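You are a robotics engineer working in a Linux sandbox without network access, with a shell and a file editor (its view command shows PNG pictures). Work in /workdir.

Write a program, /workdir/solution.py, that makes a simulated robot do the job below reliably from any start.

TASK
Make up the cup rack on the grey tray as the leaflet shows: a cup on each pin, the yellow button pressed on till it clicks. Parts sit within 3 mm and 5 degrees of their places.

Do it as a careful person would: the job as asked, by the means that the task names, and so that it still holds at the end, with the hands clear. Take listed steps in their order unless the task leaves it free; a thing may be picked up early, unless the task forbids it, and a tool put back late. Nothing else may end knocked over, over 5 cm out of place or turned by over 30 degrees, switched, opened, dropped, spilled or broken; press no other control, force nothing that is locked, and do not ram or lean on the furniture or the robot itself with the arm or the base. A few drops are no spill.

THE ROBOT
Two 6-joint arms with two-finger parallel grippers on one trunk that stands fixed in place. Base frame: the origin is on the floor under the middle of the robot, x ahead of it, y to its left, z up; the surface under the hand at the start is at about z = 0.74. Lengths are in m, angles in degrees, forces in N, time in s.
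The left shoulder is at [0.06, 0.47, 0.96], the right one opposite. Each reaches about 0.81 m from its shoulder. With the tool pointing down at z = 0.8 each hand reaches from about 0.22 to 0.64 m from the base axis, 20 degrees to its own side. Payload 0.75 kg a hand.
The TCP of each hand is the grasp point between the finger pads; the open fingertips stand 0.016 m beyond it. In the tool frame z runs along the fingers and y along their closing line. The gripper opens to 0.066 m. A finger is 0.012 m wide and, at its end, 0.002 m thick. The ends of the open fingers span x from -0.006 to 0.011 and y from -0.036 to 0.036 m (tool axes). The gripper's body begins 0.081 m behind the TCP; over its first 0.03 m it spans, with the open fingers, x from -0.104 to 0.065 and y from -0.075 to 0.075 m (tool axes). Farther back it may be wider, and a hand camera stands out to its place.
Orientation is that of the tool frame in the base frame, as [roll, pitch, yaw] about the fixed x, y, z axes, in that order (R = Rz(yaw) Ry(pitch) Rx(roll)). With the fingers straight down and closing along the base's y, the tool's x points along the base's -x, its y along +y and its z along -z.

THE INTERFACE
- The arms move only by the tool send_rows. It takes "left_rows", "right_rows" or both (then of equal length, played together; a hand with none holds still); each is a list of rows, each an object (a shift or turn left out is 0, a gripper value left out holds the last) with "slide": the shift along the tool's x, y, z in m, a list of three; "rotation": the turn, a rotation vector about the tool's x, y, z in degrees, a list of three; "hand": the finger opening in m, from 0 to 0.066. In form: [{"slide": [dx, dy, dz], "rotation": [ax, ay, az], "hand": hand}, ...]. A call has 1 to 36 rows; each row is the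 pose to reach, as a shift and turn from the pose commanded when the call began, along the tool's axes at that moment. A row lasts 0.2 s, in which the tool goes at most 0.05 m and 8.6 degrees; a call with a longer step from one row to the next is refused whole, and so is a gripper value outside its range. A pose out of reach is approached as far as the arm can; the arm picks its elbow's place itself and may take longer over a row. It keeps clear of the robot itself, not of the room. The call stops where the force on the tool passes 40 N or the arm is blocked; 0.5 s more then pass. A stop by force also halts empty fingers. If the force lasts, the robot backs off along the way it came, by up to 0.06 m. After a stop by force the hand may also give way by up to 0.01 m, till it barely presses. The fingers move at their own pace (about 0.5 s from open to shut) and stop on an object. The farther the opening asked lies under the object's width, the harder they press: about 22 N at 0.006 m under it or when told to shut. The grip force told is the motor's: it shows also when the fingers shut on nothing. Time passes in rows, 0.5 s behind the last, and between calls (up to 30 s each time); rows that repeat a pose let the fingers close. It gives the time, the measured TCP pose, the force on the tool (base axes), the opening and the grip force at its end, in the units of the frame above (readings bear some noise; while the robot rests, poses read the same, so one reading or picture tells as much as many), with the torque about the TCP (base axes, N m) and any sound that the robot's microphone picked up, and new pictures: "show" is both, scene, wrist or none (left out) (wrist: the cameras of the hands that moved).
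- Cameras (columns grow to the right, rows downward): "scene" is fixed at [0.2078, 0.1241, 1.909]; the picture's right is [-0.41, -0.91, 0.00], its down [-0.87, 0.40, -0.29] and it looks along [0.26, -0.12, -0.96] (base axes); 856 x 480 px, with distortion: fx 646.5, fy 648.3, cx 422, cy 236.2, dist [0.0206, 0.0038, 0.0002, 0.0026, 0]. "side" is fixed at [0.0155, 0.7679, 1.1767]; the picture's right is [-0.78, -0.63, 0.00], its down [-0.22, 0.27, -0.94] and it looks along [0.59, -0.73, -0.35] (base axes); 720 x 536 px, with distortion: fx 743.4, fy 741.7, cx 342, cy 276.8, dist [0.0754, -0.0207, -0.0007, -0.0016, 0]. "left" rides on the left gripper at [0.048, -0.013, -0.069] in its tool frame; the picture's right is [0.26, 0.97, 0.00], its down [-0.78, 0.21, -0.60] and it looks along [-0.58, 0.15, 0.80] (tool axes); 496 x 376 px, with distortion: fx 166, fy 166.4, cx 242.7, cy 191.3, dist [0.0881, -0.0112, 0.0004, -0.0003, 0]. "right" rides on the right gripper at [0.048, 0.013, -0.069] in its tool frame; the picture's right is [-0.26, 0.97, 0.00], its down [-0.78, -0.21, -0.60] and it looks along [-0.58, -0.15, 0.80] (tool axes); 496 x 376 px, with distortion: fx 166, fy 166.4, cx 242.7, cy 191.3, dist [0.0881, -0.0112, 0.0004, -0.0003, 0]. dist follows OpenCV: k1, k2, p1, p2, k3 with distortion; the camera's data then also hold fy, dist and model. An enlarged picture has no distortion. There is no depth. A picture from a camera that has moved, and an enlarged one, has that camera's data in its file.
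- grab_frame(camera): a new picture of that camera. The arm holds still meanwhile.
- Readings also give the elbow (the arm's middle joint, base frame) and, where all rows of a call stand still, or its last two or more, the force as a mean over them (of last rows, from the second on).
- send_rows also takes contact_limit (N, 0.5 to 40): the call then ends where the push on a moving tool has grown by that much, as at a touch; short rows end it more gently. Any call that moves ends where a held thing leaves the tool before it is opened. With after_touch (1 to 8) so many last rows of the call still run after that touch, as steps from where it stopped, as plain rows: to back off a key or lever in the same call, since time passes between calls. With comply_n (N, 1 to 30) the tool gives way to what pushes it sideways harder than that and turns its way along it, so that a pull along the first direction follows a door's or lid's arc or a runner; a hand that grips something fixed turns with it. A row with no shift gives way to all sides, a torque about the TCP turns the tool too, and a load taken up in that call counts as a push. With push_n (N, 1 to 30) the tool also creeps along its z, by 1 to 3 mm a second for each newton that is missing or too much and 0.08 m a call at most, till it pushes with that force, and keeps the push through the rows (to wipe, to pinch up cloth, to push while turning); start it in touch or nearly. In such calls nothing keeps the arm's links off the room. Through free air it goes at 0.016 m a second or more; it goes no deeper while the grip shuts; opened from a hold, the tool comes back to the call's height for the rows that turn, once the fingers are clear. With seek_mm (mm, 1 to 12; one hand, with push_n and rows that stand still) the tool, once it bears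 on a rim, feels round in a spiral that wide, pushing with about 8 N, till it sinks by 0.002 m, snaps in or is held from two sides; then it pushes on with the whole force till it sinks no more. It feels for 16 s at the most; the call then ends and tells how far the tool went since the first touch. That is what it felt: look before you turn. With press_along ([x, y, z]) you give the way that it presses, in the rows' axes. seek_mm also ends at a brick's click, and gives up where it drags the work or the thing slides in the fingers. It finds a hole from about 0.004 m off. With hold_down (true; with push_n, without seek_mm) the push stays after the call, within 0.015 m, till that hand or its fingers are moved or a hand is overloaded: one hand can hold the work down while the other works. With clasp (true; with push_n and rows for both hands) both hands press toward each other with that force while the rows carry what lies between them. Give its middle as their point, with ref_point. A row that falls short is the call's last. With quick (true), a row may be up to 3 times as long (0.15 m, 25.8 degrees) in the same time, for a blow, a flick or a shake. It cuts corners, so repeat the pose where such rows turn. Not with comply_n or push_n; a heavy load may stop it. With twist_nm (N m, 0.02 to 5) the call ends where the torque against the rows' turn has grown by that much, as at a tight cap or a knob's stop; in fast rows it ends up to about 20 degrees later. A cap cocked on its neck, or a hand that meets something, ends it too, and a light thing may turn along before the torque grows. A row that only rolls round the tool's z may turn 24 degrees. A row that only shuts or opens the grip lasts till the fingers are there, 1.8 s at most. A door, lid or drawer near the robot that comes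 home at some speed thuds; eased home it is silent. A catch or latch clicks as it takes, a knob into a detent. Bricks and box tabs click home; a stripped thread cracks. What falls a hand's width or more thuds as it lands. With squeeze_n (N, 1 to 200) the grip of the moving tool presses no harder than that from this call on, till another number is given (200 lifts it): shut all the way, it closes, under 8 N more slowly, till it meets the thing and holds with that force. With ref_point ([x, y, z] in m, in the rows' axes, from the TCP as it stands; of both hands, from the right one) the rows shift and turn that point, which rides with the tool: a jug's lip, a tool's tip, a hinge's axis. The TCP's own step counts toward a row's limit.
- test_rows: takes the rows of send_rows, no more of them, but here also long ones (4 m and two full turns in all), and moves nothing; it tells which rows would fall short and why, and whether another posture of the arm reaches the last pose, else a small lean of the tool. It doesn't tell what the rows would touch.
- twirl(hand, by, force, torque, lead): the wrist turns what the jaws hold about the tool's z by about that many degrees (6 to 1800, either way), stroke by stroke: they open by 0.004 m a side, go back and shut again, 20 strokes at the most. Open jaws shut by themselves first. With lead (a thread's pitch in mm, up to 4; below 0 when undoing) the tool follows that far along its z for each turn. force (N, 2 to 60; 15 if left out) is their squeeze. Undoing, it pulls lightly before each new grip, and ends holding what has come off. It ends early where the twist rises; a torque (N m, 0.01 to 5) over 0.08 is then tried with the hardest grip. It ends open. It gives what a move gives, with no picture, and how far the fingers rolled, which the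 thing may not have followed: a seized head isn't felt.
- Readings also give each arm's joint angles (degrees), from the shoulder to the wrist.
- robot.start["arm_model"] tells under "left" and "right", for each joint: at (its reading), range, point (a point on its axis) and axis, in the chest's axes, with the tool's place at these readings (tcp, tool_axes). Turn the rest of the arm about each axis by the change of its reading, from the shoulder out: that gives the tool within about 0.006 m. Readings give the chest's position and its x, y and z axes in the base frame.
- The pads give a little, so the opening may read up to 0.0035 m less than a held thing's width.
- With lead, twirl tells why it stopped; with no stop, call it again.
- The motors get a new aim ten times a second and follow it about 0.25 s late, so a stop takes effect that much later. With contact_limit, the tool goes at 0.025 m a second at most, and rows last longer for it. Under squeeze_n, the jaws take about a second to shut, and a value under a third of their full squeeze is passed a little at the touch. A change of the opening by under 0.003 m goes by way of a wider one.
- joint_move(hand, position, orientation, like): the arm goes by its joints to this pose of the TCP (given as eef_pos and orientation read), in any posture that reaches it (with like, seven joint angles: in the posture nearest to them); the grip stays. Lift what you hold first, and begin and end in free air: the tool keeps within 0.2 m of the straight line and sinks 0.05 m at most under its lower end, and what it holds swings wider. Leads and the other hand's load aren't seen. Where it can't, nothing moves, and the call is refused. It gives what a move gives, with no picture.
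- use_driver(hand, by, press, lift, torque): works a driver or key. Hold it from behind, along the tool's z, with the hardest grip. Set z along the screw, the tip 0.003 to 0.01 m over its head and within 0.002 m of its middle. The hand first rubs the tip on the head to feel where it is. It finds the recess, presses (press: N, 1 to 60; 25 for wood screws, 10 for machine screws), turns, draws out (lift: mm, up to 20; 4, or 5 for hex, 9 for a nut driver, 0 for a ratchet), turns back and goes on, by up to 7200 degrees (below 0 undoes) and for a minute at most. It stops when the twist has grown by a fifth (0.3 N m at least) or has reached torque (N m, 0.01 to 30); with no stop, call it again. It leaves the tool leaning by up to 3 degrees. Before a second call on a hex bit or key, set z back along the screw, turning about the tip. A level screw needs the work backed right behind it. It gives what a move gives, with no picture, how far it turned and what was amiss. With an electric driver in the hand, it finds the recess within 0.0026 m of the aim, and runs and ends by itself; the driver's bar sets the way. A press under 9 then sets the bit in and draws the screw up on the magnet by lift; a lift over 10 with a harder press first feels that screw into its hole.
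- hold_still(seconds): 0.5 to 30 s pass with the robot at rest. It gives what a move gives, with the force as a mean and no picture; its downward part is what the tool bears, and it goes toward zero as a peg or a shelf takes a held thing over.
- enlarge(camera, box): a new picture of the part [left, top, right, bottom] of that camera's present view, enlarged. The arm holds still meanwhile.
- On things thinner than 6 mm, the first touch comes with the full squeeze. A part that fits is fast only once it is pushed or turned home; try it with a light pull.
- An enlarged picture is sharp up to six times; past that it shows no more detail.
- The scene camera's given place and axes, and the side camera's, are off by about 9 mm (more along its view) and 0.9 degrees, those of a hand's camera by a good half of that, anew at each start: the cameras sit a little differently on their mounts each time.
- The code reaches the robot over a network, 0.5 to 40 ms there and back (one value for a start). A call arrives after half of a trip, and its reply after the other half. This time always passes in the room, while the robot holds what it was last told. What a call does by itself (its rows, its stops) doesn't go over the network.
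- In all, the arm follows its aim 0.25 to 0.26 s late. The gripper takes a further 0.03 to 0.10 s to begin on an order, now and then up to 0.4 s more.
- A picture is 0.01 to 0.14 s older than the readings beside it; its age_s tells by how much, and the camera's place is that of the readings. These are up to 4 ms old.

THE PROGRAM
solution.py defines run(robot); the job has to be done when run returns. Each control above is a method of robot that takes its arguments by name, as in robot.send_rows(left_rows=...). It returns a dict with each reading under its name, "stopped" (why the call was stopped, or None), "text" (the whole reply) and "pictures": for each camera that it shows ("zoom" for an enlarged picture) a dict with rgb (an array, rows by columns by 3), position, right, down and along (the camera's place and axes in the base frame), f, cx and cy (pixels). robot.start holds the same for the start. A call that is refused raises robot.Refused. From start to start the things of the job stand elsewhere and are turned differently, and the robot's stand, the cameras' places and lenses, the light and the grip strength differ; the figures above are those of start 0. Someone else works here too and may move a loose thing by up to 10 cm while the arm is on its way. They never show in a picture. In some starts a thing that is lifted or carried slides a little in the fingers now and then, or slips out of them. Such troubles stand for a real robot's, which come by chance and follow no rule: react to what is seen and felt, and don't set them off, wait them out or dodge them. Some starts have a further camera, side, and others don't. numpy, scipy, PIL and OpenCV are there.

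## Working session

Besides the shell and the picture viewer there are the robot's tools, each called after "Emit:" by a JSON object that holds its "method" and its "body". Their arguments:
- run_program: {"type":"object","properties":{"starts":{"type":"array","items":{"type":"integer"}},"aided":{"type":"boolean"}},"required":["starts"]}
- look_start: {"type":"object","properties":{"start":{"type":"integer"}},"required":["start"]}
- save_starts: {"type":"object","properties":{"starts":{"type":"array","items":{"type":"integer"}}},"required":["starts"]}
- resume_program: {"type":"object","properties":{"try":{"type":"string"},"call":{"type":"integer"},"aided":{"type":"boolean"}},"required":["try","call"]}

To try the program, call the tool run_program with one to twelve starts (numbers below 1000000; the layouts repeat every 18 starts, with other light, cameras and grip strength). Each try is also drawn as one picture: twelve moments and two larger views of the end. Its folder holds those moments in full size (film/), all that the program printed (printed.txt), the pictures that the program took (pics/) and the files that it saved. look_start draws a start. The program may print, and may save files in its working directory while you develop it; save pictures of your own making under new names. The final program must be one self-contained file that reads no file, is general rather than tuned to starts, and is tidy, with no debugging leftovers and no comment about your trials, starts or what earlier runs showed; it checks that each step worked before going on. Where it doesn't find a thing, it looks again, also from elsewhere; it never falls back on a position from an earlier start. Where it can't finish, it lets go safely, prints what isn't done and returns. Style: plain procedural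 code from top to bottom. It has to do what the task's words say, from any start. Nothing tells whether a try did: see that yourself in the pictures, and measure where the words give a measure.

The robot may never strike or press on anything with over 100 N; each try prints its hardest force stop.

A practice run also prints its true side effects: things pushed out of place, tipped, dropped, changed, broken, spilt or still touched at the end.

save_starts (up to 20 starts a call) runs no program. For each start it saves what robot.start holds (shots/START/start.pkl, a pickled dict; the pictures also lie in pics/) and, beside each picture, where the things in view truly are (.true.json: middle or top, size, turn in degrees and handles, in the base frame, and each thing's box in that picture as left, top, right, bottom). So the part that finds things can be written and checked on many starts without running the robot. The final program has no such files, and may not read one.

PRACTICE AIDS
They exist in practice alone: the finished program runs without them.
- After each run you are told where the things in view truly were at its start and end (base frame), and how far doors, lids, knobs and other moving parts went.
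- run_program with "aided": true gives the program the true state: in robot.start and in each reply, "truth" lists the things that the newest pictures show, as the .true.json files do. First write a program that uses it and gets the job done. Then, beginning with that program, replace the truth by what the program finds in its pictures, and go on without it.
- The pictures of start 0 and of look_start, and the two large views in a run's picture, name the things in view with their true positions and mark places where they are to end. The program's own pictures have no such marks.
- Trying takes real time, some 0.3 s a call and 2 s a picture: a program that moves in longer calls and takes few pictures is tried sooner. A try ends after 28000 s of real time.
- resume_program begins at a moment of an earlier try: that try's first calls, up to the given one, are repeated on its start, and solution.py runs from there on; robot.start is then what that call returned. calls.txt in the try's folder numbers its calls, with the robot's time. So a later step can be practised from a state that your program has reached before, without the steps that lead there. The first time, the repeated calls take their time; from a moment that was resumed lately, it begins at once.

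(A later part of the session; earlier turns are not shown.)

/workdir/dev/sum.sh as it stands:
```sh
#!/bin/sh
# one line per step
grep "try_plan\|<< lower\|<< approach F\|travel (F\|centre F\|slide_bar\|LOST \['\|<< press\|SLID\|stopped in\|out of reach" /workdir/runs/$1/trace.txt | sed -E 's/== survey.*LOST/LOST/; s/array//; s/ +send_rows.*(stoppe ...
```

Emit:
{"method": "run_program", "body": {"starts": [219,220,221,222,223,224,225,226,230,234]}}

```text
start 219: the program ran to its end; ended at 816 s after 612 calls; force stops 0; side effects: none; picture: runs/046_start219/film.png
truly, at the start (base frame, m): rack bar middle [0.657, -0.104, 0.749], turned -91.0 degrees; mandrel pin middle [0.461, -0.327, 0.824], turned -99.0 degrees; trimmed cup middle [0.454, 0.318, 0.784], turned 88.0 degrees; mandrel pin middle [0.52, -0.337, 0.824], turned -99.0 degrees; trimmed cup middle [0.242, 0.151, 0.784], turned -106.0 degrees; mandrel pin middle [0.579, -0.346, 0.824], turned -99.0 degrees; trimmed cup middle [0.695, 0.211, 0.784], turned -166.0 degrees; mandrel pin middle [0.481, -0.391, 0.824], turned -99.0 degrees; trimmed cup middle [0.585, 0.185, 0.784], turned 179.0 degrees; mandrel pin middle [0.54, -0.401, 0.824], turned -99.0 degrees; trimmed cup middle [0.654, 0.114, 0.784], turned 83.0 degrees; lot button middle [0.441, -0.471, 0.748], turned -52.0 degrees; pin block middle [0.515, -0.366, 0.755], turned -99.0 degrees; grey set-up tray middle [0.488, -0.09, 0.761], turned -90.0 degrees
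truly, at the end (base frame, m): rack bar middle [0.487, -0.091, 0.769], turned -90.0 degrees; mandrel pin middle [0.487, -0.231, 0.832], turned -91.0 degrees; trimmed cup middle [0.487, 0.048, 0.863], turned 66.0 degrees; mandrel pin middle [0.487, -0.091, 0.832], turned -103.0 degrees; trimmed cup middle [0.486, -0.232, 0.863], turned -174.0 degrees; mandrel pin middle [0.487, -0.021, 0.832], turned -36.0 degrees; trimmed cup middle [0.486, -0.022, 0.863], turned 155.0 degrees; mandrel pin middle [0.487, -0.161, 0.832], turned -95.0 degrees; trimmed cup middle [0.487, -0.162, 0.863], turned 176.0 degrees; mandrel pin middle [0.487, 0.049, 0.832], turned -39.0 degrees; trimmed cup middle [0.488, -0.091, 0.863], turned 59.0 degrees; lot button middle [0.442, 0.015, 0.766], turned -36.0 degrees; brown mailer right front ear middle [0.376, 0.825, 0.741], turned to -0.0 degrees (shut 90.0, open 0.0); brown mailer front wall middle [0.375, 0.94, 0.741], turned to 0.0 degrees (shut 90.0, open 0.0)
truly, parts that move: brown mailer right front ear turns from 90 (shut) to 0 (open) degrees: -0 at the start, -0 to -0 on the way, -0 at the end; brown mailer front wall turns from 90 (shut) to 0 (open) degrees: 0 at the start, 0 to 0 on the way, 0 at the end; brown mailer right inner wall turns from 90 (shut) to 0 (open) degrees: 0 at the start, 0 to 0 on the way, 0 at the end; brown mailer right wall top turns from 90 (shut) to 0 (open) degrees: 0 at the start, 0 to 0 on the way, 0 at the end

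start 220: the program ran to its end; ended at 860 s after 678 calls; force stops 0; side effects: none; picture: runs/046_start220/film.png
truly, at the start (base frame, m): rack bar middle [0.305, 0.052, 0.749], turned 103.0 degrees; mandrel pin middle [0.51, -0.319, 0.824], turned -74.0 degrees; trimmed cup middle [0.685, 0.372, 0.784], turned -50.0 degrees; mandrel pin middle [0.567, -0.303, 0.824], turned -74.0 degrees; trimmed cup middle [0.438, 0.199, 0.784], turned 63.0 degrees; mandrel pin middle [0.625, -0.286, 0.824], turned -74.0 degrees; trimmed cup middle [0.588, 0.365, 0.784], turned 115.0 degrees; mandrel pin middle [0.555, -0.369, 0.824], turned -74.0 degrees; trimmed cup middle [0.405, 0.351, 0.784], turned 168.0 degrees; mandrel pin middle [0.613, -0.352, 0.824], turned -74.0 degrees; trimmed cup middle [0.545, 0.263, 0.784], turned -152.0 degrees; lot button middle [0.331, -0.301, 0.748], turned 87.0 degrees; core plate middle [0.443, -0.63, 0.749], turned -90.0 degrees; mould base middle [0.488, -0.88, 0.805], turned -90.0 degrees; grey set-up tray middle [0.488, -0.04, 0.761], turned -90.0 degrees; stripper plate middle [0.538, -0.63, 0.745], turned -90.0 degrees
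truly, at the end (base frame, m): rack bar middle [0.488, -0.04, 0.769], turned 90.0 degrees; mandrel pin middle [0.488, -0.18, 0.832], turned -58.0 degrees; trimmed cup middle [0.487, -0.039, 0.863], turned -91.0 degrees; mandrel pin middle [0.488, -0.04, 0.832], turned -34.0 degrees; trimmed cup middle [0.489, -0.11, 0.863], turned 61.0 degrees; mandrel pin middle [0.488, 0.03, 0.832], turned -71.0 degrees; trimmed cup middle [0.486, 0.03, 0.863], turned 43.0 degrees; mandrel pin middle [0.488, -0.11, 0.832], turned -71.0 degrees; trimmed cup middle [0.488, 0.102, 0.863], turned 146.0 degrees; mandrel pin middle [0.488, 0.1, 0.832], turned -51.0 degrees; trimmed cup middle [0.487, -0.181, 0.863], turned 151.0 degrees; lot button middle [0.442, 0.065, 0.766], turned 13.0 degrees; brown mailer right front ear middle [0.376, 0.875, 0.741], turned to -0.0 degrees (shut 90.0, open 0.0)
truly, parts that move: brown mailer right front ear turns from 90 (shut) to 0 (open) degrees: -0 at the start, -0 to -0 on the way, -0 at the end; brown mailer right inner wall turns from 90 (shut) to 0 (open) degrees: 0 at the start, 0 to 0 on the way, 0 at the end; brown mailer right wall top turns from 90 (shut) to 0 (open) degrees: 0 at the start, 0 to 0 on the way, 0 at the end; brown mailer front wall turns from 90 (shut) to 0 (open) degrees: 0 at the start, 0 to 0 on the way, 0 at the end

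start 221: the program ran to its end; ended at 1091 s after 845 calls; force stops 0; side effects: none; picture: runs/046_start221/film.png
truly, at the start (base frame, m): rack bar middle [0.625, 0.072, 0.749], turned -92.0 degrees; mandrel pin middle [0.507, -0.23, 0.824], turned -121.0 degrees; trimmed cup middle [0.664, 0.358, 0.784], turned -37.0 degrees; mandrel pin middle [0.558, -0.261, 0.824], turned -121.0 degrees; trimmed cup middle [0.58, 0.426, 0.784], turned -80.0 degrees; mandrel pin middle [0.609, -0.292, 0.824], turned -121.0 degrees; trimmed cup middle [0.451, 0.327, 0.784], turned -86.0 degrees; mandrel pin middle [0.501, -0.296, 0.824], turned -121.0 degrees; trimmed cup middle [0.527, 0.329, 0.784], turned -174.0 degrees; mandrel pin middle [0.552, -0.328, 0.824], turned -121.0 degrees; trimmed cup middle [0.307, 0.366, 0.784], turned 175.0 degrees; lot button middle [0.383, -0.173, 0.748], turned -121.0 degrees; mould base middle [0.488, -0.83, 0.805], turned -90.0 degrees; core plate middle [0.443, -0.58, 0.749], turned -90.0 degrees; grey set-up tray middle [0.488, 0.01, 0.761], turned -90.0 degrees; stripper plate middle [0.538, -0.58, 0.745], turned -90.0 degrees
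truly, at the end (base frame, m): rack bar middle [0.487, 0.009, 0.769], turned -90.0 degrees; mandrel pin middle [0.487, 0.079, 0.832], turned -75.0 degrees; trimmed cup middle [0.486, -0.132, 0.863], turned -107.0 degrees; mandrel pin middle [0.487, -0.061, 0.832], turned -78.0 degrees; trimmed cup middle [0.486, 0.149, 0.863], turned -111.0 degrees; mandrel pin middle [0.487, 0.009, 0.832], turned -84.0 degrees; trimmed cup middle [0.487, -0.062, 0.863], turned -55.0 degrees; mandrel pin middle [0.487, 0.149, 0.832], turned -91.0 degrees; trimmed cup middle [0.486, 0.079, 0.863], turned 123.0 degrees; mandrel pin middle [0.487, -0.131, 0.832], turned -102.0 degrees; trimmed cup middle [0.486, 0.008, 0.863], turned 52.0 degrees; lot button middle [0.442, 0.115, 0.766], turned 0.0 degrees
truly, parts that move: brown mailer right front ear turns from 90 (shut) to 0 (open) degrees: -0 at the start, -0 to -0 on the way, -0 at the end

start 222: the program ran to its end; ended at 1825 s after 883 calls; force stops 3, the hardest at 40 N; side effects: mk pin2 on the floor; picture: runs/046_start222/film.png
truly, at the start (base frame, m): rack bar middle [0.668, -0.135, 0.749], turned -96.0 degrees; mandrel pin middle [0.533, -0.407, 0.824], turned -62.0 degrees; trimmed cup middle [0.365, -0.056, 0.784], turned 116.0 degrees; mandrel pin middle [0.586, -0.379, 0.824], turned -62.0 degrees; trimmed cup middle [0.46, 0.304, 0.784], turned -116.0 degrees; mandrel pin middle [0.639, -0.351, 0.824], turned -62.0 degrees; trimmed cup middle [0.474, 0.202, 0.784], turned -106.0 degrees; mandrel pin middle [0.587, -0.446, 0.824], turned -62.0 degrees; trimmed cup middle [0.561, 0.235, 0.784], turned -85.0 degrees; mandrel pin middle [0.64, -0.418, 0.824], turned -62.0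 degrees; trimmed cup middle [0.343, 0.07, 0.784], turned 67.0 degrees; lot button middle [0.439, -0.327, 0.748], turned 140.0 degrees; grey set-up tray middle [0.538, -0.09, 0.761], turned -90.0 degrees; pin block middle [0.6, -0.405, 0.755], turned -62.0 degrees
truly, at the end (base frame, m): rack bar middle [0.545, -0.081, 0.769], turned -88.0 degrees; mandrel pin middle [0.549, -0.221, 0.832], turned -57.0 degrees; trimmed cup middle [0.547, -0.15, 0.863], turned 94.0 degrees; mandrel pin middle [0.545, -0.081, 0.832], turned 81.0 degrees; trimmed cup middle [0.46, 0.304, 0.784], turned -116.0 degrees; mandrel pin middle [-0.053, 0.353, 0.014], turned -4.0 degrees; trimmed cup middle [0.546, -0.08, 0.863], turned 142.0 degrees; mandrel pin middle [0.547, -0.151, 0.832], turned 148.0 degrees; trimmed cup middle [0.665, -0.001, 0.761], turned 63.0 degrees; mandrel pin middle [0.637, 0.014, 0.764], turned 87.0 degrees; trimmed cup middle [0.551, -0.221, 0.863], turned -94.0 degrees; lot button middle [0.495, 0.022, 0.766], turned -164.0 degrees; brown mailer right front ear middle [0.426, 0.825, 0.741], turned to -0.0 degrees (shut 90.0, open 0.0)
truly, parts that move: brown mailer right front ear turns from 90 (shut) to 0 (open) degrees: -0 at the start, -0 to -0 on the way, -0 at the end; brown mailer right inner wall turns from 90 (shut) to 0 (open) degrees: 0 at the start, 0 to 0 on the way, 0 at the end; brown mailer right wall top turns from 90 (shut) to 0 (open) degrees: 0 at the start, 0 to 0 on the way, 0 at the end
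Not done: 3 x pin not in place.
Not done: 3 x cup not in place.

start 223: the program ran to its end; ended at 3161 s after 1537 calls; force stops 0; side effects: none; picture: runs/046_start223/film.png
truly, at the start (base frame, m): rack bar middle [0.618, -0.09, 0.749], turned -99.0 degrees; mandrel pin middle [0.562, -0.358, 0.824], turned -115.0 degrees; trimmed cup middle [0.34, 0.117, 0.784], turned -83.0 degrees; mandrel pin middle [0.617, -0.383, 0.824], turned -115.0 degrees; trimmed cup middle [0.727, 0.196, 0.784], turned 28.0 degrees; mandrel pin middle [0.671, -0.408, 0.824], turned -115.0 degrees; trimmed cup middle [0.483, 0.377, 0.784], turned 66.0 degrees; mandrel pin middle [0.565, -0.425, 0.824], turned -115.0 degrees; trimmed cup middle [0.482, 0.273, 0.784], turned 19.0 degrees; mandrel pin middle [0.619, -0.45, 0.824], turned -115.0 degrees; trimmed cup middle [0.601, 0.198, 0.784], turned -78.0 degrees; lot button middle [0.345, -0.227, 0.748], turned 71.0 degrees; grey set-up tray middle [0.488, -0.09, 0.761], turned -90.0 degrees; core plate middle [0.443, -0.68, 0.749], turned -90.0 degrees; mould base middle [0.488, -0.93, 0.805], turned -90.0 degrees; stripper plate middle [0.538, -0.68, 0.745], turned -90.0 degrees
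truly, at the end (base frame, m): rack bar middle [0.484, -0.077, 0.769], turned -90.0 degrees; mandrel pin middle [0.484, -0.147, 0.832], turned 147.0 degrees; trimmed cup middle [0.484, -0.218, 0.863], turned -138.0 degrees; mandrel pin middle [0.4, 0.062, 0.769], turned 84.0 degrees; trimmed cup middle [0.484, -0.005, 0.863], turned -61.0 degrees; mandrel pin middle [0.484, -0.006, 0.832], turned 12.0 degrees; trimmed cup middle [0.364, -0.164, 0.784], turned 8.0 degrees; mandrel pin middle [0.484, -0.217, 0.832], turned 76.0 degrees; trimmed cup middle [0.398, 0.151, 0.784], turned 158.0 degrees; mandrel pin middle [0.67, -0.089, 0.754], turned 178.0 degrees; trimmed cup middle [0.483, -0.148, 0.863], turned -114.0 degrees; lot button middle [0.438, 0.028, 0.766], turned -12.0 degrees; core plate middle [0.443, -0.68, 0.749], turned -90.0 degrees; brown mailer right wall top middle [0.464, 0.778, 0.741], turned to 0.0 degrees (shut 90.0, open 0.0); brown mailer right inner wall middle [0.464, 0.743, 0.741], turned to 0.0 degrees (shut 90.0, open 0.0); brown mailer right outer wall middle [0.464, 0.814, 0.741], turned to -0.0 degrees (shut 90.0, open 0.0)
truly, parts that move: brown mailer right front ear turns from 90 (shut) to 0 (open) degrees: -0 at the start, -0 to -0 on the way, -0 at the end; brown mailer front wall turns from 90 (shut) to 0 (open) degrees: 0 at the start, 0 to 0 on the way, 0 at the end; brown mailer right wall top turns from 90 (shut) to 0 (open) degrees: 0 at the start, 0 to 0 on the way, 0 at the end; brown mailer right inner wall turns from 90 (shut) to 0 (open) degrees: 0 at the start, 0 to 0 on the way, 0 at the end; brown mailer right outer wall turns from 90 (shut) to 0 (open) degrees: -0 at the start, -0 to -0 on the way, -0 at the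 end
Not done: 4 x pin not in place.
Not done: 4 x cup not in place.

start 224: the program ran to its end; ended at 899 s after 665 calls; force stops 0; side effects: none; picture: runs/046_start224/film.png
truly, at the start (base frame, m): rack bar middle [0.641, 0.253, 0.749], turned 90.0 degrees; mandrel pin middle [0.395, -0.239, 0.824], turned -95.0 degrees; trimmed cup middle [0.495, 0.378, 0.784], turned -179.0 degrees; mandrel pin middle [0.455, -0.244, 0.824], turned -95.0 degrees; trimmed cup middle [0.426, 0.369, 0.784], turned -106.0 degrees; mandrel pin middle [0.515, -0.249, 0.824], turned -95.0 degrees; trimmed cup middle [0.318, -0.027, 0.784], turned 116.0 degrees; mandrel pin middle [0.42, -0.301, 0.824], turned -95.0 degrees; trimmed cup middle [0.631, 0.02, 0.784], turned -136.0 degrees; mandrel pin middle [0.48, -0.306, 0.824], turned -95.0 degrees; trimmed cup middle [0.339, 0.29, 0.784], turned -125.0 degrees; lot button middle [0.674, -0.173, 0.748], turned 61.0 degrees; pin block middle [0.452, -0.274, 0.755], turned -95.0 degrees; grey set-up tray middle [0.488, 0.01, 0.761], turned -90.0 degrees; core plate middle [0.443, -0.58, 0.749], turned -90.0 degrees; stripper plate middle [0.538, -0.58, 0.745], turned -90.0 degrees
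truly, at the end (base frame, m): rack bar middle [0.489, 0.009, 0.769], turned 90.0 degrees; mandrel pin middle [0.489, -0.131, 0.832], turned -88.0 degrees; trimmed cup middle [0.488, -0.06, 0.863], turned 60.0 degrees; mandrel pin middle [0.488, 0.079, 0.832], turned -50.0 degrees; trimmed cup middle [0.488, 0.079, 0.863], turned -149.0 degrees; mandrel pin middle [0.488, 0.009, 0.832], turned -65.0 degrees; trimmed cup middle [0.487, 0.151, 0.863], turned 142.0 degrees; mandrel pin middle [0.488, 0.15, 0.832], turned -70.0 degrees; trimmed cup middle [0.488, -0.131, 0.863], turned -119.0 degrees; mandrel pin middle [0.488, -0.06, 0.832], turned -52.0 degrees; trimmed cup middle [0.487, 0.01, 0.863], turned 156.0 degrees; lot button middle [0.442, 0.115, 0.766], turned 79.0 degrees; brown mailer right front ear middle [0.376, 0.925, 0.741], turned to -0.0 degrees (shut 90.0, open 0.0)
truly, parts that move: brown mailer right front ear turns from 90 (shut) to 0 (open) degrees: -0 at the start, -0 to -0 on the way, -0 at the end; brown mailer right inner wall turns from 90 (shut) to 0 (open) degrees: 0 at the start, 0 to 0 on the way, 0 at the end; brown mailer right wall top turns from 90 (shut) to 0 (open) degrees: 0 at the start, 0 to 0 on the way, 0 at the end

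start 225: the program ran to its end; ended at 876 s after 623 calls; force stops 0; side effects: none; picture: runs/046_start225/film.png
truly, at the start (base frame, m): rack bar middle [0.621, 0.071, 0.749], turned 81.0 degrees; mandrel pin middle [0.508, -0.231, 0.824], turned -105.0 degrees; trimmed cup middle [0.436, 0.307, 0.784], turned 68.0 degrees; mandrel pin middle [0.566, -0.247, 0.824], turned -105.0 degrees; trimmed cup middle [0.513, 0.438, 0.784], turned 160.0 degrees; mandrel pin middle [0.624, -0.263, 0.824], turned -105.0 degrees; trimmed cup middle [0.529, 0.296, 0.784], turned -45.0 degrees; mandrel pin middle [0.521, -0.297, 0.824], turned -105.0 degrees; trimmed cup middle [0.557, 0.369, 0.784], turned 85.0 degrees; mandrel pin middle [0.579, -0.313, 0.824], turned -105.0 degrees; trimmed cup middle [0.357, 0.187, 0.784], turned -167.0 degrees; lot button middle [0.599, -0.39, 0.748], turned -109.0 degrees; grey set-up tray middle [0.488, 0.01, 0.761], turned -90.0 degrees; mould base middle [0.488, -0.83, 0.805], turned -90.0 degrees; core plate middle [0.443, -0.58, 0.749], turned -90.0 degrees; stripper plate middle [0.538, -0.58, 0.745], turned -90.0 degrees
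truly, at the end (base frame, m): rack bar middle [0.488, 0.011, 0.769], turned 90.0 degrees; mandrel pin middle [0.488, 0.151, 0.832], turned -74.0 degrees; trimmed cup middle [0.487, 0.012, 0.863], turned 55.0 degrees; mandrel pin middle [0.488, 0.081, 0.832], turned -92.0 degrees; trimmed cup middle [0.488, -0.131, 0.863], turned 84.0 degrees; mandrel pin middle [0.488, 0.011, 0.832], turned -56.0 degrees; trimmed cup middle [0.487, 0.152, 0.863], turned -92.0 degrees; mandrel pin middle [0.488, -0.129, 0.832], turned -85.0 degrees; trimmed cup middle [0.487, -0.059, 0.863], turned 94.0 degrees; mandrel pin middle [0.488, -0.059, 0.832], turned -56.0 degrees; trimmed cup middle [0.488, 0.081, 0.863], turned 124.0 degrees; lot button middle [0.442, 0.115, 0.766], turned -122.0 degrees; brown mailer right front ear middle [0.376, 0.925, 0.741], turned to -0.0 degrees (shut 90.0, open 0.0); mould base middle [0.488, -0.83, 0.805], turned -90.0 degrees
truly, parts that move: brown mailer right front ear turns from 90 (shut) to 0 (open) degrees: -0 at the start, -0 to -0 on the way, -0 at the end; brown mailer right inner wall turns from 90 (shut) to 0 (open) degrees: 0 at the start, 0 to 0 on the way, 0 at the end

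start 226: the program ran to its end; ended at 798 s after 588 calls; force stops 0; side effects: none; picture: runs/046_start226/film.png
truly, at the start (base frame, m): rack bar middle [0.633, -0.147, 0.749], turned -98.0 degrees; mandrel pin middle [0.407, -0.338, 0.824], turned -102.0 degrees; trimmed cup middle [0.645, 0.128, 0.784], turned -64.0 degrees; mandrel pin middle [0.465, -0.35, 0.824], turned -102.0 degrees; trimmed cup middle [0.504, 0.202, 0.784], turned -124.0 degrees; mandrel pin middle [0.524, -0.362, 0.824], turned -102.0 degrees; trimmed cup middle [0.285, 0.089, 0.784], turned 161.0 degrees; mandrel pin middle [0.424, -0.403, 0.824], turned -102.0 degrees; trimmed cup middle [0.542, 0.348, 0.784], turned -120.0 degrees; mandrel pin middle [0.483, -0.415, 0.824], turned -102.0 degrees; trimmed cup middle [0.722, 0.25, 0.784], turned 77.0 degrees; lot button middle [0.391, -0.218, 0.748], turned -85.0 degrees; pin block middle [0.459, -0.38, 0.755], turned -102.0 degrees; grey set-up tray middle [0.488, -0.09, 0.761], turned -90.0 degrees; core plate middle [0.443, -0.68, 0.749], turned -90.0 degrees; stripper plate middle [0.538, -0.68, 0.745], turned -90.0 degrees
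truly, at the end (base frame, m): rack bar middle [0.488, -0.09, 0.769], turned -90.0 degrees; mandrel pin middle [0.488, -0.23, 0.832], turned -63.0 degrees; trimmed cup middle [0.487, -0.02, 0.863], turned -105.0 degrees; mandrel pin middle [0.488, -0.09, 0.832], turned -103.0 degrees; trimmed cup middle [0.487, -0.161, 0.863], turned -131.0 degrees; mandrel pin middle [0.488, 0.05, 0.832], turned -18.0 degrees; trimmed cup middle [0.487, -0.23, 0.863], turned 126.0 degrees; mandrel pin middle [0.488, -0.16, 0.832], turned -43.0 degrees; trimmed cup middle [0.487, 0.051, 0.863], turned -149.0 degrees; mandrel pin middle [0.488, -0.02, 0.832], turned -37.0 degrees; trimmed cup middle [0.487, -0.091, 0.863], turned 53.0 degrees; lot button middle [0.442, 0.015, 0.766], turned -49.0 degrees; brown mailer right front ear middle [0.376, 0.825, 0.741], turned to -0.0 degrees (shut 90.0, open 0.0); brown mailer front wall middle [0.375, 0.94, 0.741], turned to 0.0 degrees (shut 90.0, open 0.0)
truly, parts that move: brown mailer right front ear turns from 90 (shut) to 0 (open) degrees: -0 at the start, -0 to -0 on the way, -0 at the end; brown mailer front wall turns from 90 (shut) to 0 (open) degrees: 0 at the start, 0 to 0 on the way, 0 at the end; brown mailer right inner wall turns from 90 (shut) to 0 (open) degrees: 0 at the start, 0 to 0 on the way, 0 at the end; brown mailer right wall top turns from 90 (shut) to 0 (open) degrees: 0 at the start, 0 to 0 on the way, 0 at the end

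start 230: the program ran to its end; ended at 872 s after 659 calls; force stops 0; side effects: none; picture: runs/046_start230/film.png
truly, at the start (base frame, m): rack bar middle [0.638, 0.184, 0.749], turned -88.0 degrees; mandrel pin middle [0.443, -0.229, 0.824], turned -64.0 degrees; trimmed cup middle [0.28, 0.25, 0.784], turned -146.0 degrees; mandrel pin middle [0.497, -0.203, 0.824], turned -64.0 degrees; trimmed cup middle [0.358, 0.402, 0.784], turned 67.0 degrees; mandrel pin middle [0.55, -0.176, 0.824], turned -64.0 degrees; trimmed cup middle [0.373, 0.296, 0.784], turned -47.0 degrees; mandrel pin middle [0.496, -0.27, 0.824], turned -64.0 degrees; trimmed cup middle [0.505, 0.534, 0.784], turned 101.0 degrees; mandrel pin middle [0.55, -0.243, 0.824], turned -64.0 degrees; trimmed cup middle [0.723, 0.355, 0.784], turned 9.0 degrees; lot button middle [0.624, -0.017, 0.748], turned 83.0 degrees; pin block middle [0.51, -0.23, 0.755], turned -64.0 degrees; grey set-up tray middle [0.488, 0.11, 0.761], turned -90.0 degrees
truly, at the end (base frame, m): rack bar middle [0.487, 0.111, 0.769], turned -90.0 degrees; mandrel pin middle [0.487, 0.251, 0.832], turned -33.0 degrees; trimmed cup middle [0.488, 0.109, 0.863], turned -172.0 degrees; mandrel pin middle [0.487, 0.041, 0.832], turned -47.0 degrees; trimmed cup middle [0.488, 0.182, 0.863], turned 8.0 degrees; mandrel pin middle [0.487, -0.029, 0.832], turned -51.0 degrees; trimmed cup middle [0.485, 0.041, 0.863], turned -63.0 degrees; mandrel pin middle [0.487, 0.181, 0.832], turned -4.0 degrees; trimmed cup middle [0.486, 0.252, 0.863], turned 66.0 degrees; mandrel pin middle [0.487, 0.111, 0.832], turned -72.0 degrees; trimmed cup middle [0.486, -0.028, 0.863], turned -42.0 degrees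; lot button middle [0.442, 0.215, 0.766], turned -133.0 degrees
truly, parts that move: brown mailer right inner wall turns from 90 (shut) to 0 (open) degrees: 0 at the start, 0 to 0 on the way, 0 at the end

start 234: the program ran to its end; ended at 917 s after 685 calls; force stops 0; side effects: none; picture: runs/046_start234/film.png
truly, at the start (base frame, m): rack bar middle [0.618, 0.089, 0.749], turned -88.0 degrees; mandrel pin middle [0.433, -0.244, 0.824], turned -80.0 degrees; trimmed cup middle [0.619, 0.333, 0.784], turned -4.0 degrees; mandrel pin middle [0.492, -0.233, 0.824], turned -80.0 degrees; trimmed cup middle [0.392, 0.236, 0.784], turned -3.0 degrees; mandrel pin middle [0.551, -0.222, 0.824], turned -80.0 degrees; trimmed cup middle [0.505, 0.319, 0.784], turned 114.0 degrees; mandrel pin middle [0.473, -0.297, 0.824], turned -80.0 degrees; trimmed cup middle [0.401, 0.347, 0.784], turned 14.0 degrees; mandrel pin middle [0.532, -0.287, 0.824], turned -80.0 degrees; trimmed cup middle [0.57, 0.406, 0.784], turned 164.0 degrees; lot button middle [0.628, -0.202, 0.748], turned -2.0 degrees; pin block middle [0.497, -0.262, 0.755], turned -80.0 degrees; grey set-up tray middle [0.488, 0.01, 0.761], turned -90.0 degrees
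truly, at the end (base frame, m): rack bar middle [0.489, 0.01, 0.769], turned -90.0 degrees; mandrel pin middle [0.489, 0.15, 0.832], turned -45.0 degrees; trimmed cup middle [0.489, -0.132, 0.863], turned -69.0 degrees; mandrel pin middle [0.489, 0.08, 0.832], turned -41.0 degrees; trimmed cup middle [0.488, -0.061, 0.863], turned -109.0 degrees; mandrel pin middle [0.489, 0.01, 0.832], turned -45.0 degrees; trimmed cup middle [0.488, 0.01, 0.863], turned 85.0 degrees; mandrel pin middle [0.489, -0.131, 0.832], turned -63.0 degrees; trimmed cup middle [0.489, 0.08, 0.863], turned -39.0 degrees; mandrel pin middle [0.489, -0.06, 0.832], turned -33.0 degrees; trimmed cup middle [0.49, 0.15, 0.863], turned 133.0 degrees; lot button middle [0.442, 0.115, 0.766], turned 112.0 degrees
truly, parts that move: brown mailer right front ear turns from 90 (shut) to 0 (open) degrees: -0 at the start, -0 to -0 on the way, -0 at the end; brown mailer right inner wall turns from 90 (shut) to 0 (open) degrees: 0 at the start, 0 to 0 on the way, 0 at the end; brown mailer right wall top turns from 90 (shut) to 0 (open) degrees: 0 at the start, 0 to 0 on the way, 0 at the end
```

```bash
cd /workdir; for s in 222 223; do echo "=== $s"; sh dev/sum.sh 046_start$s 300 | sed -E 's/lower \(True, \(\[[^]]*\]\)\)/L/g' | head -30; done
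```

```text
=== 222

[6 c17 slide_bar 26.3 right bar h10 | slide_bar (True, ([10.8, -3.4, 0. , 0. , -0. , -6.7])) | 
[10 c35 24.9 right bar h10 l35 seat tray [ 0. 0. 20.] | [12 c46 144s]stopped in row 11 (right hand): the force on the tool pas | [13 c52 161s]stopped in row 14 (right hand): the force on the tool pas | travel (False, 'right') | [14 c55 169s]stopped in row 16 (right hand): the force on the tool pas |
[23 c79 2.7 right button h10 l20 seat tray [-46.2 105. 18. ] | L | press (True, ['snap']) | (True, 'button') | 
[34 c125 0.1 right pin 3 h88 l20 seat bar [ 0. -140. 1.] | L | (True, 'pin 3') | 
[49 c180 0.5 right pin 5 h88 l20 seat bar [ 0. -70. 1.] | L | (True, 'pin 5') | 
[64 c224 0.5 right pin 2 h88 l20 seat bar [0. 0. 1.] | L | (True, 'pin 2') | 
[79 c272 2.1 right pin 4 h88 l33 seat bar [ 0. 140. 1.] | L | (True, 'pin 4') | 
[100 c348 0.9 right pin 1 h88 l27 seat bar [ 0. 70. 1.] | L | (True, 'pin 1') | 
[113 c384 0.1 right cup 4 h56 l20 seat pin 3 [ 0. 0. 58.] | L | (True, 'cup 4') | 
[126 c422 0.7 right cup 2 h56 l20 seat pin 5 [ 0. 0. 58.] | L | (True, 'cup 2') | 
[139 c462 6.1 left cup 1 h56 l20 seat None [390. 0. 740.] | L | (True, 'cup 1') | 
[150 c495 0.8 right cup 1 h56 l20 seat pin 2 [ 0. 0. 58.] | L | (True, 'cup 1') | 
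[163 c546 0.6 left cup 5 h56 l27 seat pin 4 [ 0. 0. 58.] | L | (True, 'cup 5') | LOST ['pin 1', 'cup 1', 'pin 2', 'pin 4', 'cup 5'] | 
[188 c614 inf | (False, None) | LOST ['pin 1', 'pin 2', 'pin 4'] | 
[225 c652 inf | (False, None) | LOST ['pin 1', 'pin 2', 'pin 4'] | 
[250 c690 inf | (False, None) | LOST ['pin 1', 'pin 2', 'pin 4'] | 
[275 c728 inf | (False, None) | LOST ['pin 1', 'pin 2', 'pin 4'] | 
[300 c766 inf | (False, None) | LOST ['pin 1', 'pin 2', 'pin 4'] | 
[325 c804 inf | (False, None) | LOST ['pin 1', 'pin 2', 'pin 4'] | 
[350 c842 inf | (False, None) | LOST ['pin 1', 'pin 2', 'pin 4'] | 

=== 223

[6 c17 slide_bar 6.5 right bar h10 | slide_bar (True, ([-6.6, 10.2, -0. , 0. , -0. , 0.5])) | 
[10 c34 slide_bar 5.6 right bar h10 | slide_bar (True, ([-11. , 14.9, 0. , -0. , 0. , 1.2])) | 
[14 c53 6.0 right bar h10 l20 seat tray [ 0. 0. 20.] | L | (True, 'bar') | 
[25 c84 2.5 right button h10 l20 seat tray [-46.2 105. 18. ] | L | press (True, ['snap']) | (True, 'button') | 
[36 c121 0.2 right pin 5 h88 l20 seat bar [ 0. -140. 1.] | L | (True, 'pin 5') | 
[51 c159 0.5 right pin 3 h88 l20 seat bar [ 0. -70. 1.] | L | (True, 'pin 3') | 
[64 c194 0.6 right pin 4 h88 l20 seat bar [0. 0. 1.] | L | (True, 'pin 4') | 
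[79 c245 0.5 right pin 2 h88 l27 seat bar [ 0. 140. 1.] | SLID pin 2 True [-0.2 0.1 -4. 0.1 0.1] | L | (True, 'pin 2') | 
[94 c295 0.5 right pin 1 h88 l20 seat bar [ 0. 70. 1.] | L | SLID pin 1 True [-0.2 1.6 3.2 0.7 0.3] | (True, 'pin 1') | 
[119 c393 0.4 right cup 1 h56 l20 seat pin 5 [ 0. 0. 58.] | SLID cup 1 True [ 0.2 0.4 -6.7 0.4 -0.4] | L | (True, 'cup 1') | 
[132 c436 5.6 left cup 2 h56 l20 seat None [350. 40. 740.] | L | (True, 'cup 2') | 
[143 c469 0.6 right cup 2 h56 l20 seat pin 3 [ 0. 0. 58.] | L | (True, 'cup 2') | 
[156 c506 5.3 left cup 3 h76 l44 seat pin 4 [ 0. 0. 58.] | SLID cup 3 True [ -1.6 -0.2 -15.9 -0.7 0.8] | [160 c518 1111s]stopped in row 8 (left hand): the held thing left the to | travel (False, 'left') | (False, 'cup 3') | 
[167 c527 5.7 left cup 4 h76 l44 seat pin 4 [ 0. 0. 58.] | L | (True, 'cup 4') | 
[180 c565 0.3 left cup 5 h56 l20 seat pin 2 [ 0. 0. 58.] | L | (True, 'cup 5') | 
[193 c602 5.0 left cup 3 h76 l37 seat pin 1 [ 0. 0. 58.] | SLID cup 3 True [-0.2 1.2 -6.1 0.6 0.1] | L | (True, 'cup 3') | LOST ['pin 1', 'cup 1', 'pin 2', 'cup 3', 'pin 4', 'cup 4', 'pin 5', 'cup 5'] | 
[214 c683 inf | (False, None) | LOST ['pin 1', 'pin 2', 'pin 4', 'pin 5'] | 
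[268 c723 13.1 right cup 1 h56 l109 seat None [ 350. -124. 762.5] | SLID cup 1 True [ 12.7 -1.5 0.4 -1.7 -15.3] | SLID cup 1 True [ 24.2 -2.8 4.5 -3. -27.1] | L | (True, 'cup 1') | 
[323 c764 7.2 left cup 4 h56 l55 seat None [390. 160. 740.] | SLID cup 4 True [-5.3 0.6 1.8 0.2 6.5] | SLID cup 4 True [ 2.6 1.4 29.8 1.9 -4.9] | L | [330 c799 2320s]stopped in row 2 (left hand): the held thing left the to | (True, 'cup 4') | 
[350 c816 8.5 left cup 5 h56 l47 seat None [ 350. -160. 740.] | L | (True, 'cup 5') | 
[373 c856 17.3 right pin 5 h88 l103 seat None [350. -71.2 760.6] | SLID pin 5 True [14.2 -0.1 0.7 -0. -8.5] | L | (True, 'pin 5') | 
[402 c899 9.0 left pin 5 h88 l-55 seat bar [0. 0. 1.] | L | (True, 'pin 5') | 
[415 c939 10.7 left pin 4 h88 l51 seat bar [ 0. 140. 1.] | approach False | (False, 'pin 4') | 
[417 c946 11.1 left pin 2 h88 l55 seat bar [ 0. 140. 1.] | centre False | centre False | lower (False, ([ 0.6, 3.7, 70.5, 0.9, -1.5])) | L | (False, 'pin 2') | 
[435 c990 11.5 left pin 1 h88 l55 seat bar [ 0. 140. 1.] | centre False | centre False | lower (False, ([-9.4, 6. , 69.6, 1.2, 2.1])) | L | (False, 'pin 1') | 
[454 c1032 11.9 left pin 1 h88 l-41 seat bar [ 0. 140. 1.] | centre False | centre False | lower (False, ([-0.5, 3.1, 67.3, 0.9, 0.2])) | L | (False, 'pin 1') | 
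[481 c1085 11.9 left pin 4 h88 l55 seat bar [ 0. 140. 1.] | centre False | centre False | lower (False, ([-5.1, 4.3, 69.3, 0.7, 0.9])) | L | (False, 'pin 4') | 
[500 c1127 12.5 left pin 2 h88 l-44 seat bar [ 0. 140. 1.] | SLID pin 2 True [ 9.2 -1.9 -3.8 -0.9 -4.8] | L | (True, 'pin 2') | LOST ['pin 1', 'pin 4'] | 
[536 c1207 2.6 right pin 5 h122 l20 seat bar [ 0. -140. 1.] | SLID pin 5 True [-39.7 -23.1 8.6 -11.5 19.6] | SLID pin 5 True [-41.3 -26.3 9.2 -12.5 19.6] | centre False | centre False | lower (False, ([-39.6, -37.1, 70.5, -13. , 20. ])) | centre False | centre False | lower (False, ([-0.1, -2.5, 69.
```

View /workdir/runs/046_start222/film.png

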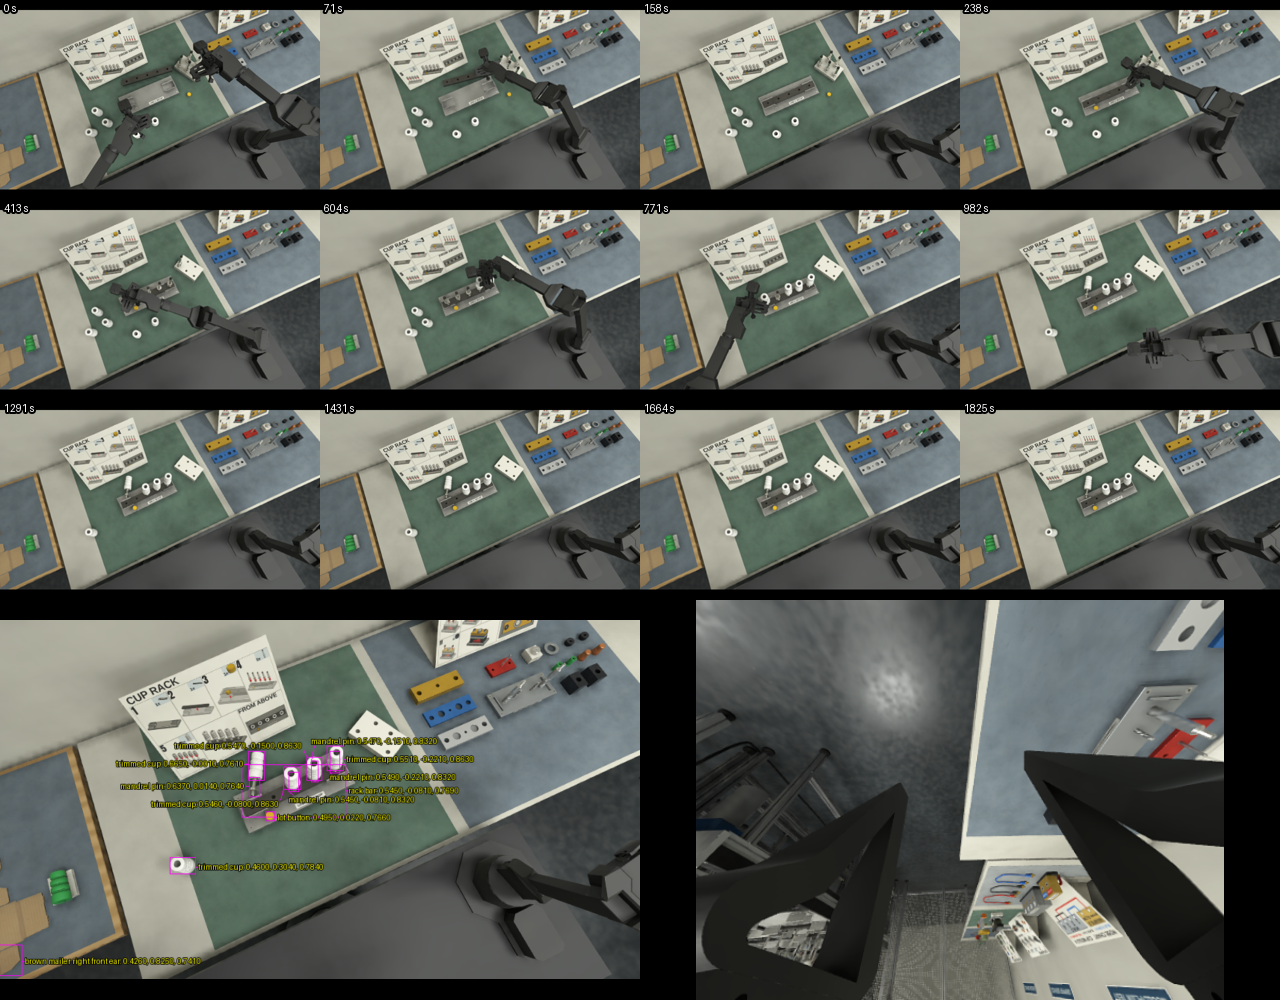

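```bash
cd /workdir; grep -n "try_plan.*cup 5\|== survey" runs/046_start222/trace.txt | cut -c1-90 | tail -14 | head -8; awk '/>> try_plan.*cup 5/{f=1} f{print} /== survey/{if(f)exit}' runs/046_start222/trace.txt | cut -c1-250 | tail -42
```

```text
600:[126 c422 883s] == survey tray:162/0.69 leaflet:164/0.84 block:85/0.90 cup 1:26/0.94 c
657:[139 c462 958s] == survey tray:154/0.67 leaflet:164/0.84 block:85/0.90 cup 1:26/0.94 c
707:[150 c495 1033s] == survey tray:154/0.67 leaflet:164/0.84 block:85/0.90 cup 1:22/0.88 
767:[163 c546 1136s] == survey tray:151/0.66 leaflet:164/0.84 block:85/0.90 cup 3:32/0.94 
768:[163 c546 1136s] >> try_plan cost=0.6 hand=left name=cup 5 height=56 lean=27 seat pin 
820:[176 c580 1241s] << try_plan (True, 'cup 5')
825:[177 c585 1311s] == survey tray:144/0.53 leaflet:164/0.84 block:85/0.90 cup 3:32/0.92 
976:[219 c624 1595s] == survey tray:159/0.46!! leaflet:164/0.84 block:85/0.90 cup 3:32/0.9
[165 c556 1155s] << pick True
[166 c557 1157s]   locate cup 5 0.82 step [-0.1  0.4  0.3  0.1 -0.1  0. ] sd [0.3 0.3 0.3 0.3 0.3 1.5] cup 5:123/0.8
[166 c558 1163s]     send_rows l {'n': 22} t752 [533.9  51.  989.8] F [-14.7, 11.7, -5.2] w41.3 32.9   
[166 c558 1163s]       err [-3.  -1.4 -1.9] dq [-2.5  0.1  2.3 -0.8  1.3  2.3] q [-41.  43.  42.  -2.  70.   2.] way [-1  1 -1 -1  1  1]
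[166 c558 1163s] << travel (True, 'left')
[167 c560 1166s]   locate cup 5 0.82 step [ 0.2  0.2 -0.1  0.1 -0.2  0. ] sd [0.1 0.1 0.2 0.2 0.2 1.5] cup 5:187/0.8
[168 c560 1167s]   locate left 0.72 step [-0.9 -1.3  1.  -0.   0.3 -0. ] sd [1.2 1.2 0.6 0.1 0.1 0.2] tray:272/0.8 bar:219/0.7 block:31/0.8 pin 1:388/0.7 cup 1:108/0.7 pin 2:42/0.7 cup 2:41/0.8 pin 4:306/0.8 cup 4:31/0.6 pin 5:5/0.3
[168 c561 1169s]     send_rows l {'n': 4} t754 [538.8  54.  978.3] F [17.0, -14.6, 1.9] w41.3 32.8   
[168 c561 1169s]       err [ 2.1 -0.5 -1.7] dq [ 0.5  5.2 -6.1  1.   0.2  0.8] q [-40.  42.  45.  -2.  67.   3.] way [ 1 -1  1 -1 -1  1]
[169 c563 1172s]   locate cup 5 0.83 step [-0.   0.  -0.   0.   0.1  0. ] sd [0.1 0.1 0.2 0.2 0.2 1.5] cup 5:188/0.8
[170 c563 1172s]   locate left 0.73 step [-0.2 -0.3  0.   0.   0.   0. ] sd [1.  1.  0.5 0.1 0.1 0.2] tray:274/0.8 bar:211/0.7 block:26/0.8 pin 1:405/0.7 cup 1:108/0.8 pin 2:47/0.6 cup 2:41/0.8 pin 4:293/0.8 cup 4:30/0.4 pin 5:6/0.6
[170 c564 1174s]     send_rows l {'n': 2} t756 [537.6  55.3 971.7] F [16.1, -14.2, 1.0] w41.3 32.8   
[170 c564 1174s]       err [ 0.6  0.7 -0.2] dq [ 0.8  0.3 -0.2  0.2  0.1  0.5] q [-40.  42.  47.  -2.  65.   3.] way [ 1 -1  1 -1 -1  1]
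[170 c565 1175s]       trim 1.0 -> 0.4 in 1 z 0.3
[170 c565 1175s] << centre True
[170 c566 1177s]     send_rows l {'n': 6} t758 [536.5  55.1 956.5] F [3.8, -2.2, 1.6] w41.3 32.7   
[170 c566 1177s]       err [-0.6  0.3 -0.4] dq [ 0.5 -4.2  8.9 -2.1 -6.7  1.3] q [-40.  41.  51.  -2.  61.   3.] way [-1  1  1 -1 -1  1]
[170 c567 1179s]     send_rows l {'n': 5} t760 [537.8  55.5 925.2] F [0.5, 0.3, 2.5] w41.3 32.8   
[170 c567 1179s]       err [0.9 1.3 2.4] dq [-0.4 -2.9  1.   5.   0.4  1.4] q [-41.  42.  55.  -2.  56.   3.] way [-1  1  1  1 -1  1]
[170 c568 1181s]       trim 1.5 -> 0.6 in 1 z 1.1
[171 c570 1185s]   locate cup 5 0.83 step [ 0.1 -0.1 -0.1 -0.   0.   0. ] sd [0.1 0.1 0.2 0.1 0.2 1.5] cup 5:225/0.8
[172 c570 1185s]   locate left 0.74 step [ 0.2 -0.3  0.7 -0.  -0.1  0. ] sd [1.  1.1 0.6 0.1 0.1 0.2] tray:236/0.9 bar:176/0.8 block:30/0.6 button:38/0.6 pin 1:288/0.8 cup 1:56/0.8 pin 2:49/0.7 cup 2:16/0.8 pin 4:78/0.8 cup 4:13/0.6 pin 5:10/0.5
[172 c571 1190s]     send_rows l {'n': 5} t763 [536.5  53.8 890.7] F [2.2, -1.4, 3.4] w41.3 33.1   
[172 c571 1190s]       err [-1.2 -1.2  1.1] dq [-1.8  0.7 -4.1  1.7  5.2 -6.1] q [-41.  44.  58.  -2.  52.   2.] way [-1  1  1 -1 -1 -1]
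[172 c572 1192s]       trim 1.5 -> 0.9 in 1 z -1.7
[173 c574 1194s]   locate cup 5 0.80 step [-0.2  0.1 -0.1  0.1  0.2  0. ] sd [0.2 0.1 0.1 0.1 0.1 1.5] cup 5:287/0.8
[174 c574 1195s]   locate left 0.71 step [ 0.2  0.2  0.3 -0.  -0.1 -0. ] sd [0.9 1.  0.5 0.1 0.1 0.2] tray:259/0.9 bar:176/0.8 block:32/0.6 button:76/0.7 pin 1:233/0.8 cup 1:39/0.5 pin 2:75/0.8 cup 2:12/0.4 pin 3:11/0.6 pin 4:16/0.6 cup 4:9/0.3 pin 5
[174 c574 1195s] << off_seat cup 5 4.0 [-0.6  0.5  3.9 -0.5  0.8]
[174 c574 1195s] << lower (True, array([-0.6,  0.5,  3.9, -0.5,  0.8]))
[174 c575 1198s]     send_rows l {'squeeze_n': 1, 'n': 2} t766 [537.4  57.  885.9] F [-0.4, -1.5, 0.8] w41.9 4.3   
[174 c576 1205s]     send_rows l {'n': 2} t767 [539.   59.3 885.3] F [-3.4, 6.4, -0.2] w46.2 4.1   
[174 c577 1215s]     send_rows l {'squeeze_n': 200, 'n': 2} t769 [540.4  61.1 885.5] F [1.2, -0.5, -0.2] w55.2 0.1   
[174 c578 1231s]     send_rows l {'n': 10} t771 [512.5  82.6 946.5] F [11.7, -10.0, 0.0] w55.2 0.1   
[174 c578 1231s]       err [-3.5  1.  -1.4] dq [-0.1 -3.   6.1 -4.8  3.  -0.9] q [-40.  33.  66.  -2.  55.   2.] way [ 1 -1  1 -1  1 -1]
[175 c580 1237s]   locate left 0.49 step [ 0.2 -1.8  1.  -0.1 -0.2 -0.1] sd [0.8 0.8 0.5 0.1 0.1 0.2] tray:345/0.8 bar:243/0.5 block:28/0.6 button:67/0.7 pin 1:240/0.5 cup 1:43/0.4 pin 2:56/0.4 cup 2:10/0.1 pin 3:8/0.3 pin 4:43/0.3 cup 4:9/0.4 pin 5:
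[176 c580 1241s]   locate left 0.47 step [-0.6 -3.7  0.1 -0.4  0.1 -0.2] sd [1.  1.1 0.5 0.2 0.2 0.2] tray:340/0.8 bar:243/0.5 block:27/0.6 button:66/0.7 pin 1:243/0.5 cup 1:44/0.3 pin 2:56/0.4 cup 2:10/0.1 pin 3:8/0.3 pin 4:43/0.3 cup 4:9/0.4 pin 5:
[176 c580 1241s] << try_plan (True, 'cup 5')
[176 c581 1300s]     send_rows l {'n': 36} t784 [ 155.   758.5 1073.9] F [2.4, 6.5, 2.4] w55.2 0.0   
[176 c582 1304s]     send_rows l {'n': 2} t785 [ 154.9  758.4 1073.8] F [1.8, 6.2, 3.6] w55.2 0.0   
[176 c582 1304s]       err [-0.3 -3.   6.6] dq [  0.5 -11.5  -0.9  -2.4   3.    3.1] q [ 73. -17. 106.  -2.  81.   3.] way [ 1 -1  1  1  1 -1]
[176 c582 1304s] << travel (True, 'left')
[177 c585 1311s] == survey tray:144/0.53 leaflet:164/0.84 block:85/0.90 cup 3:32/0.92 cup 1:86/0.20!! cup 2:89/0.62 cup 4:95/0.38 cup 5:86/0.25!! pin 1:128/0.29!! pin 2:130/0.26!! pin 4:132/0.23!! button:86/0.62 pin 1:130/0.25!! pin 1:133/0.23!! pin 
```

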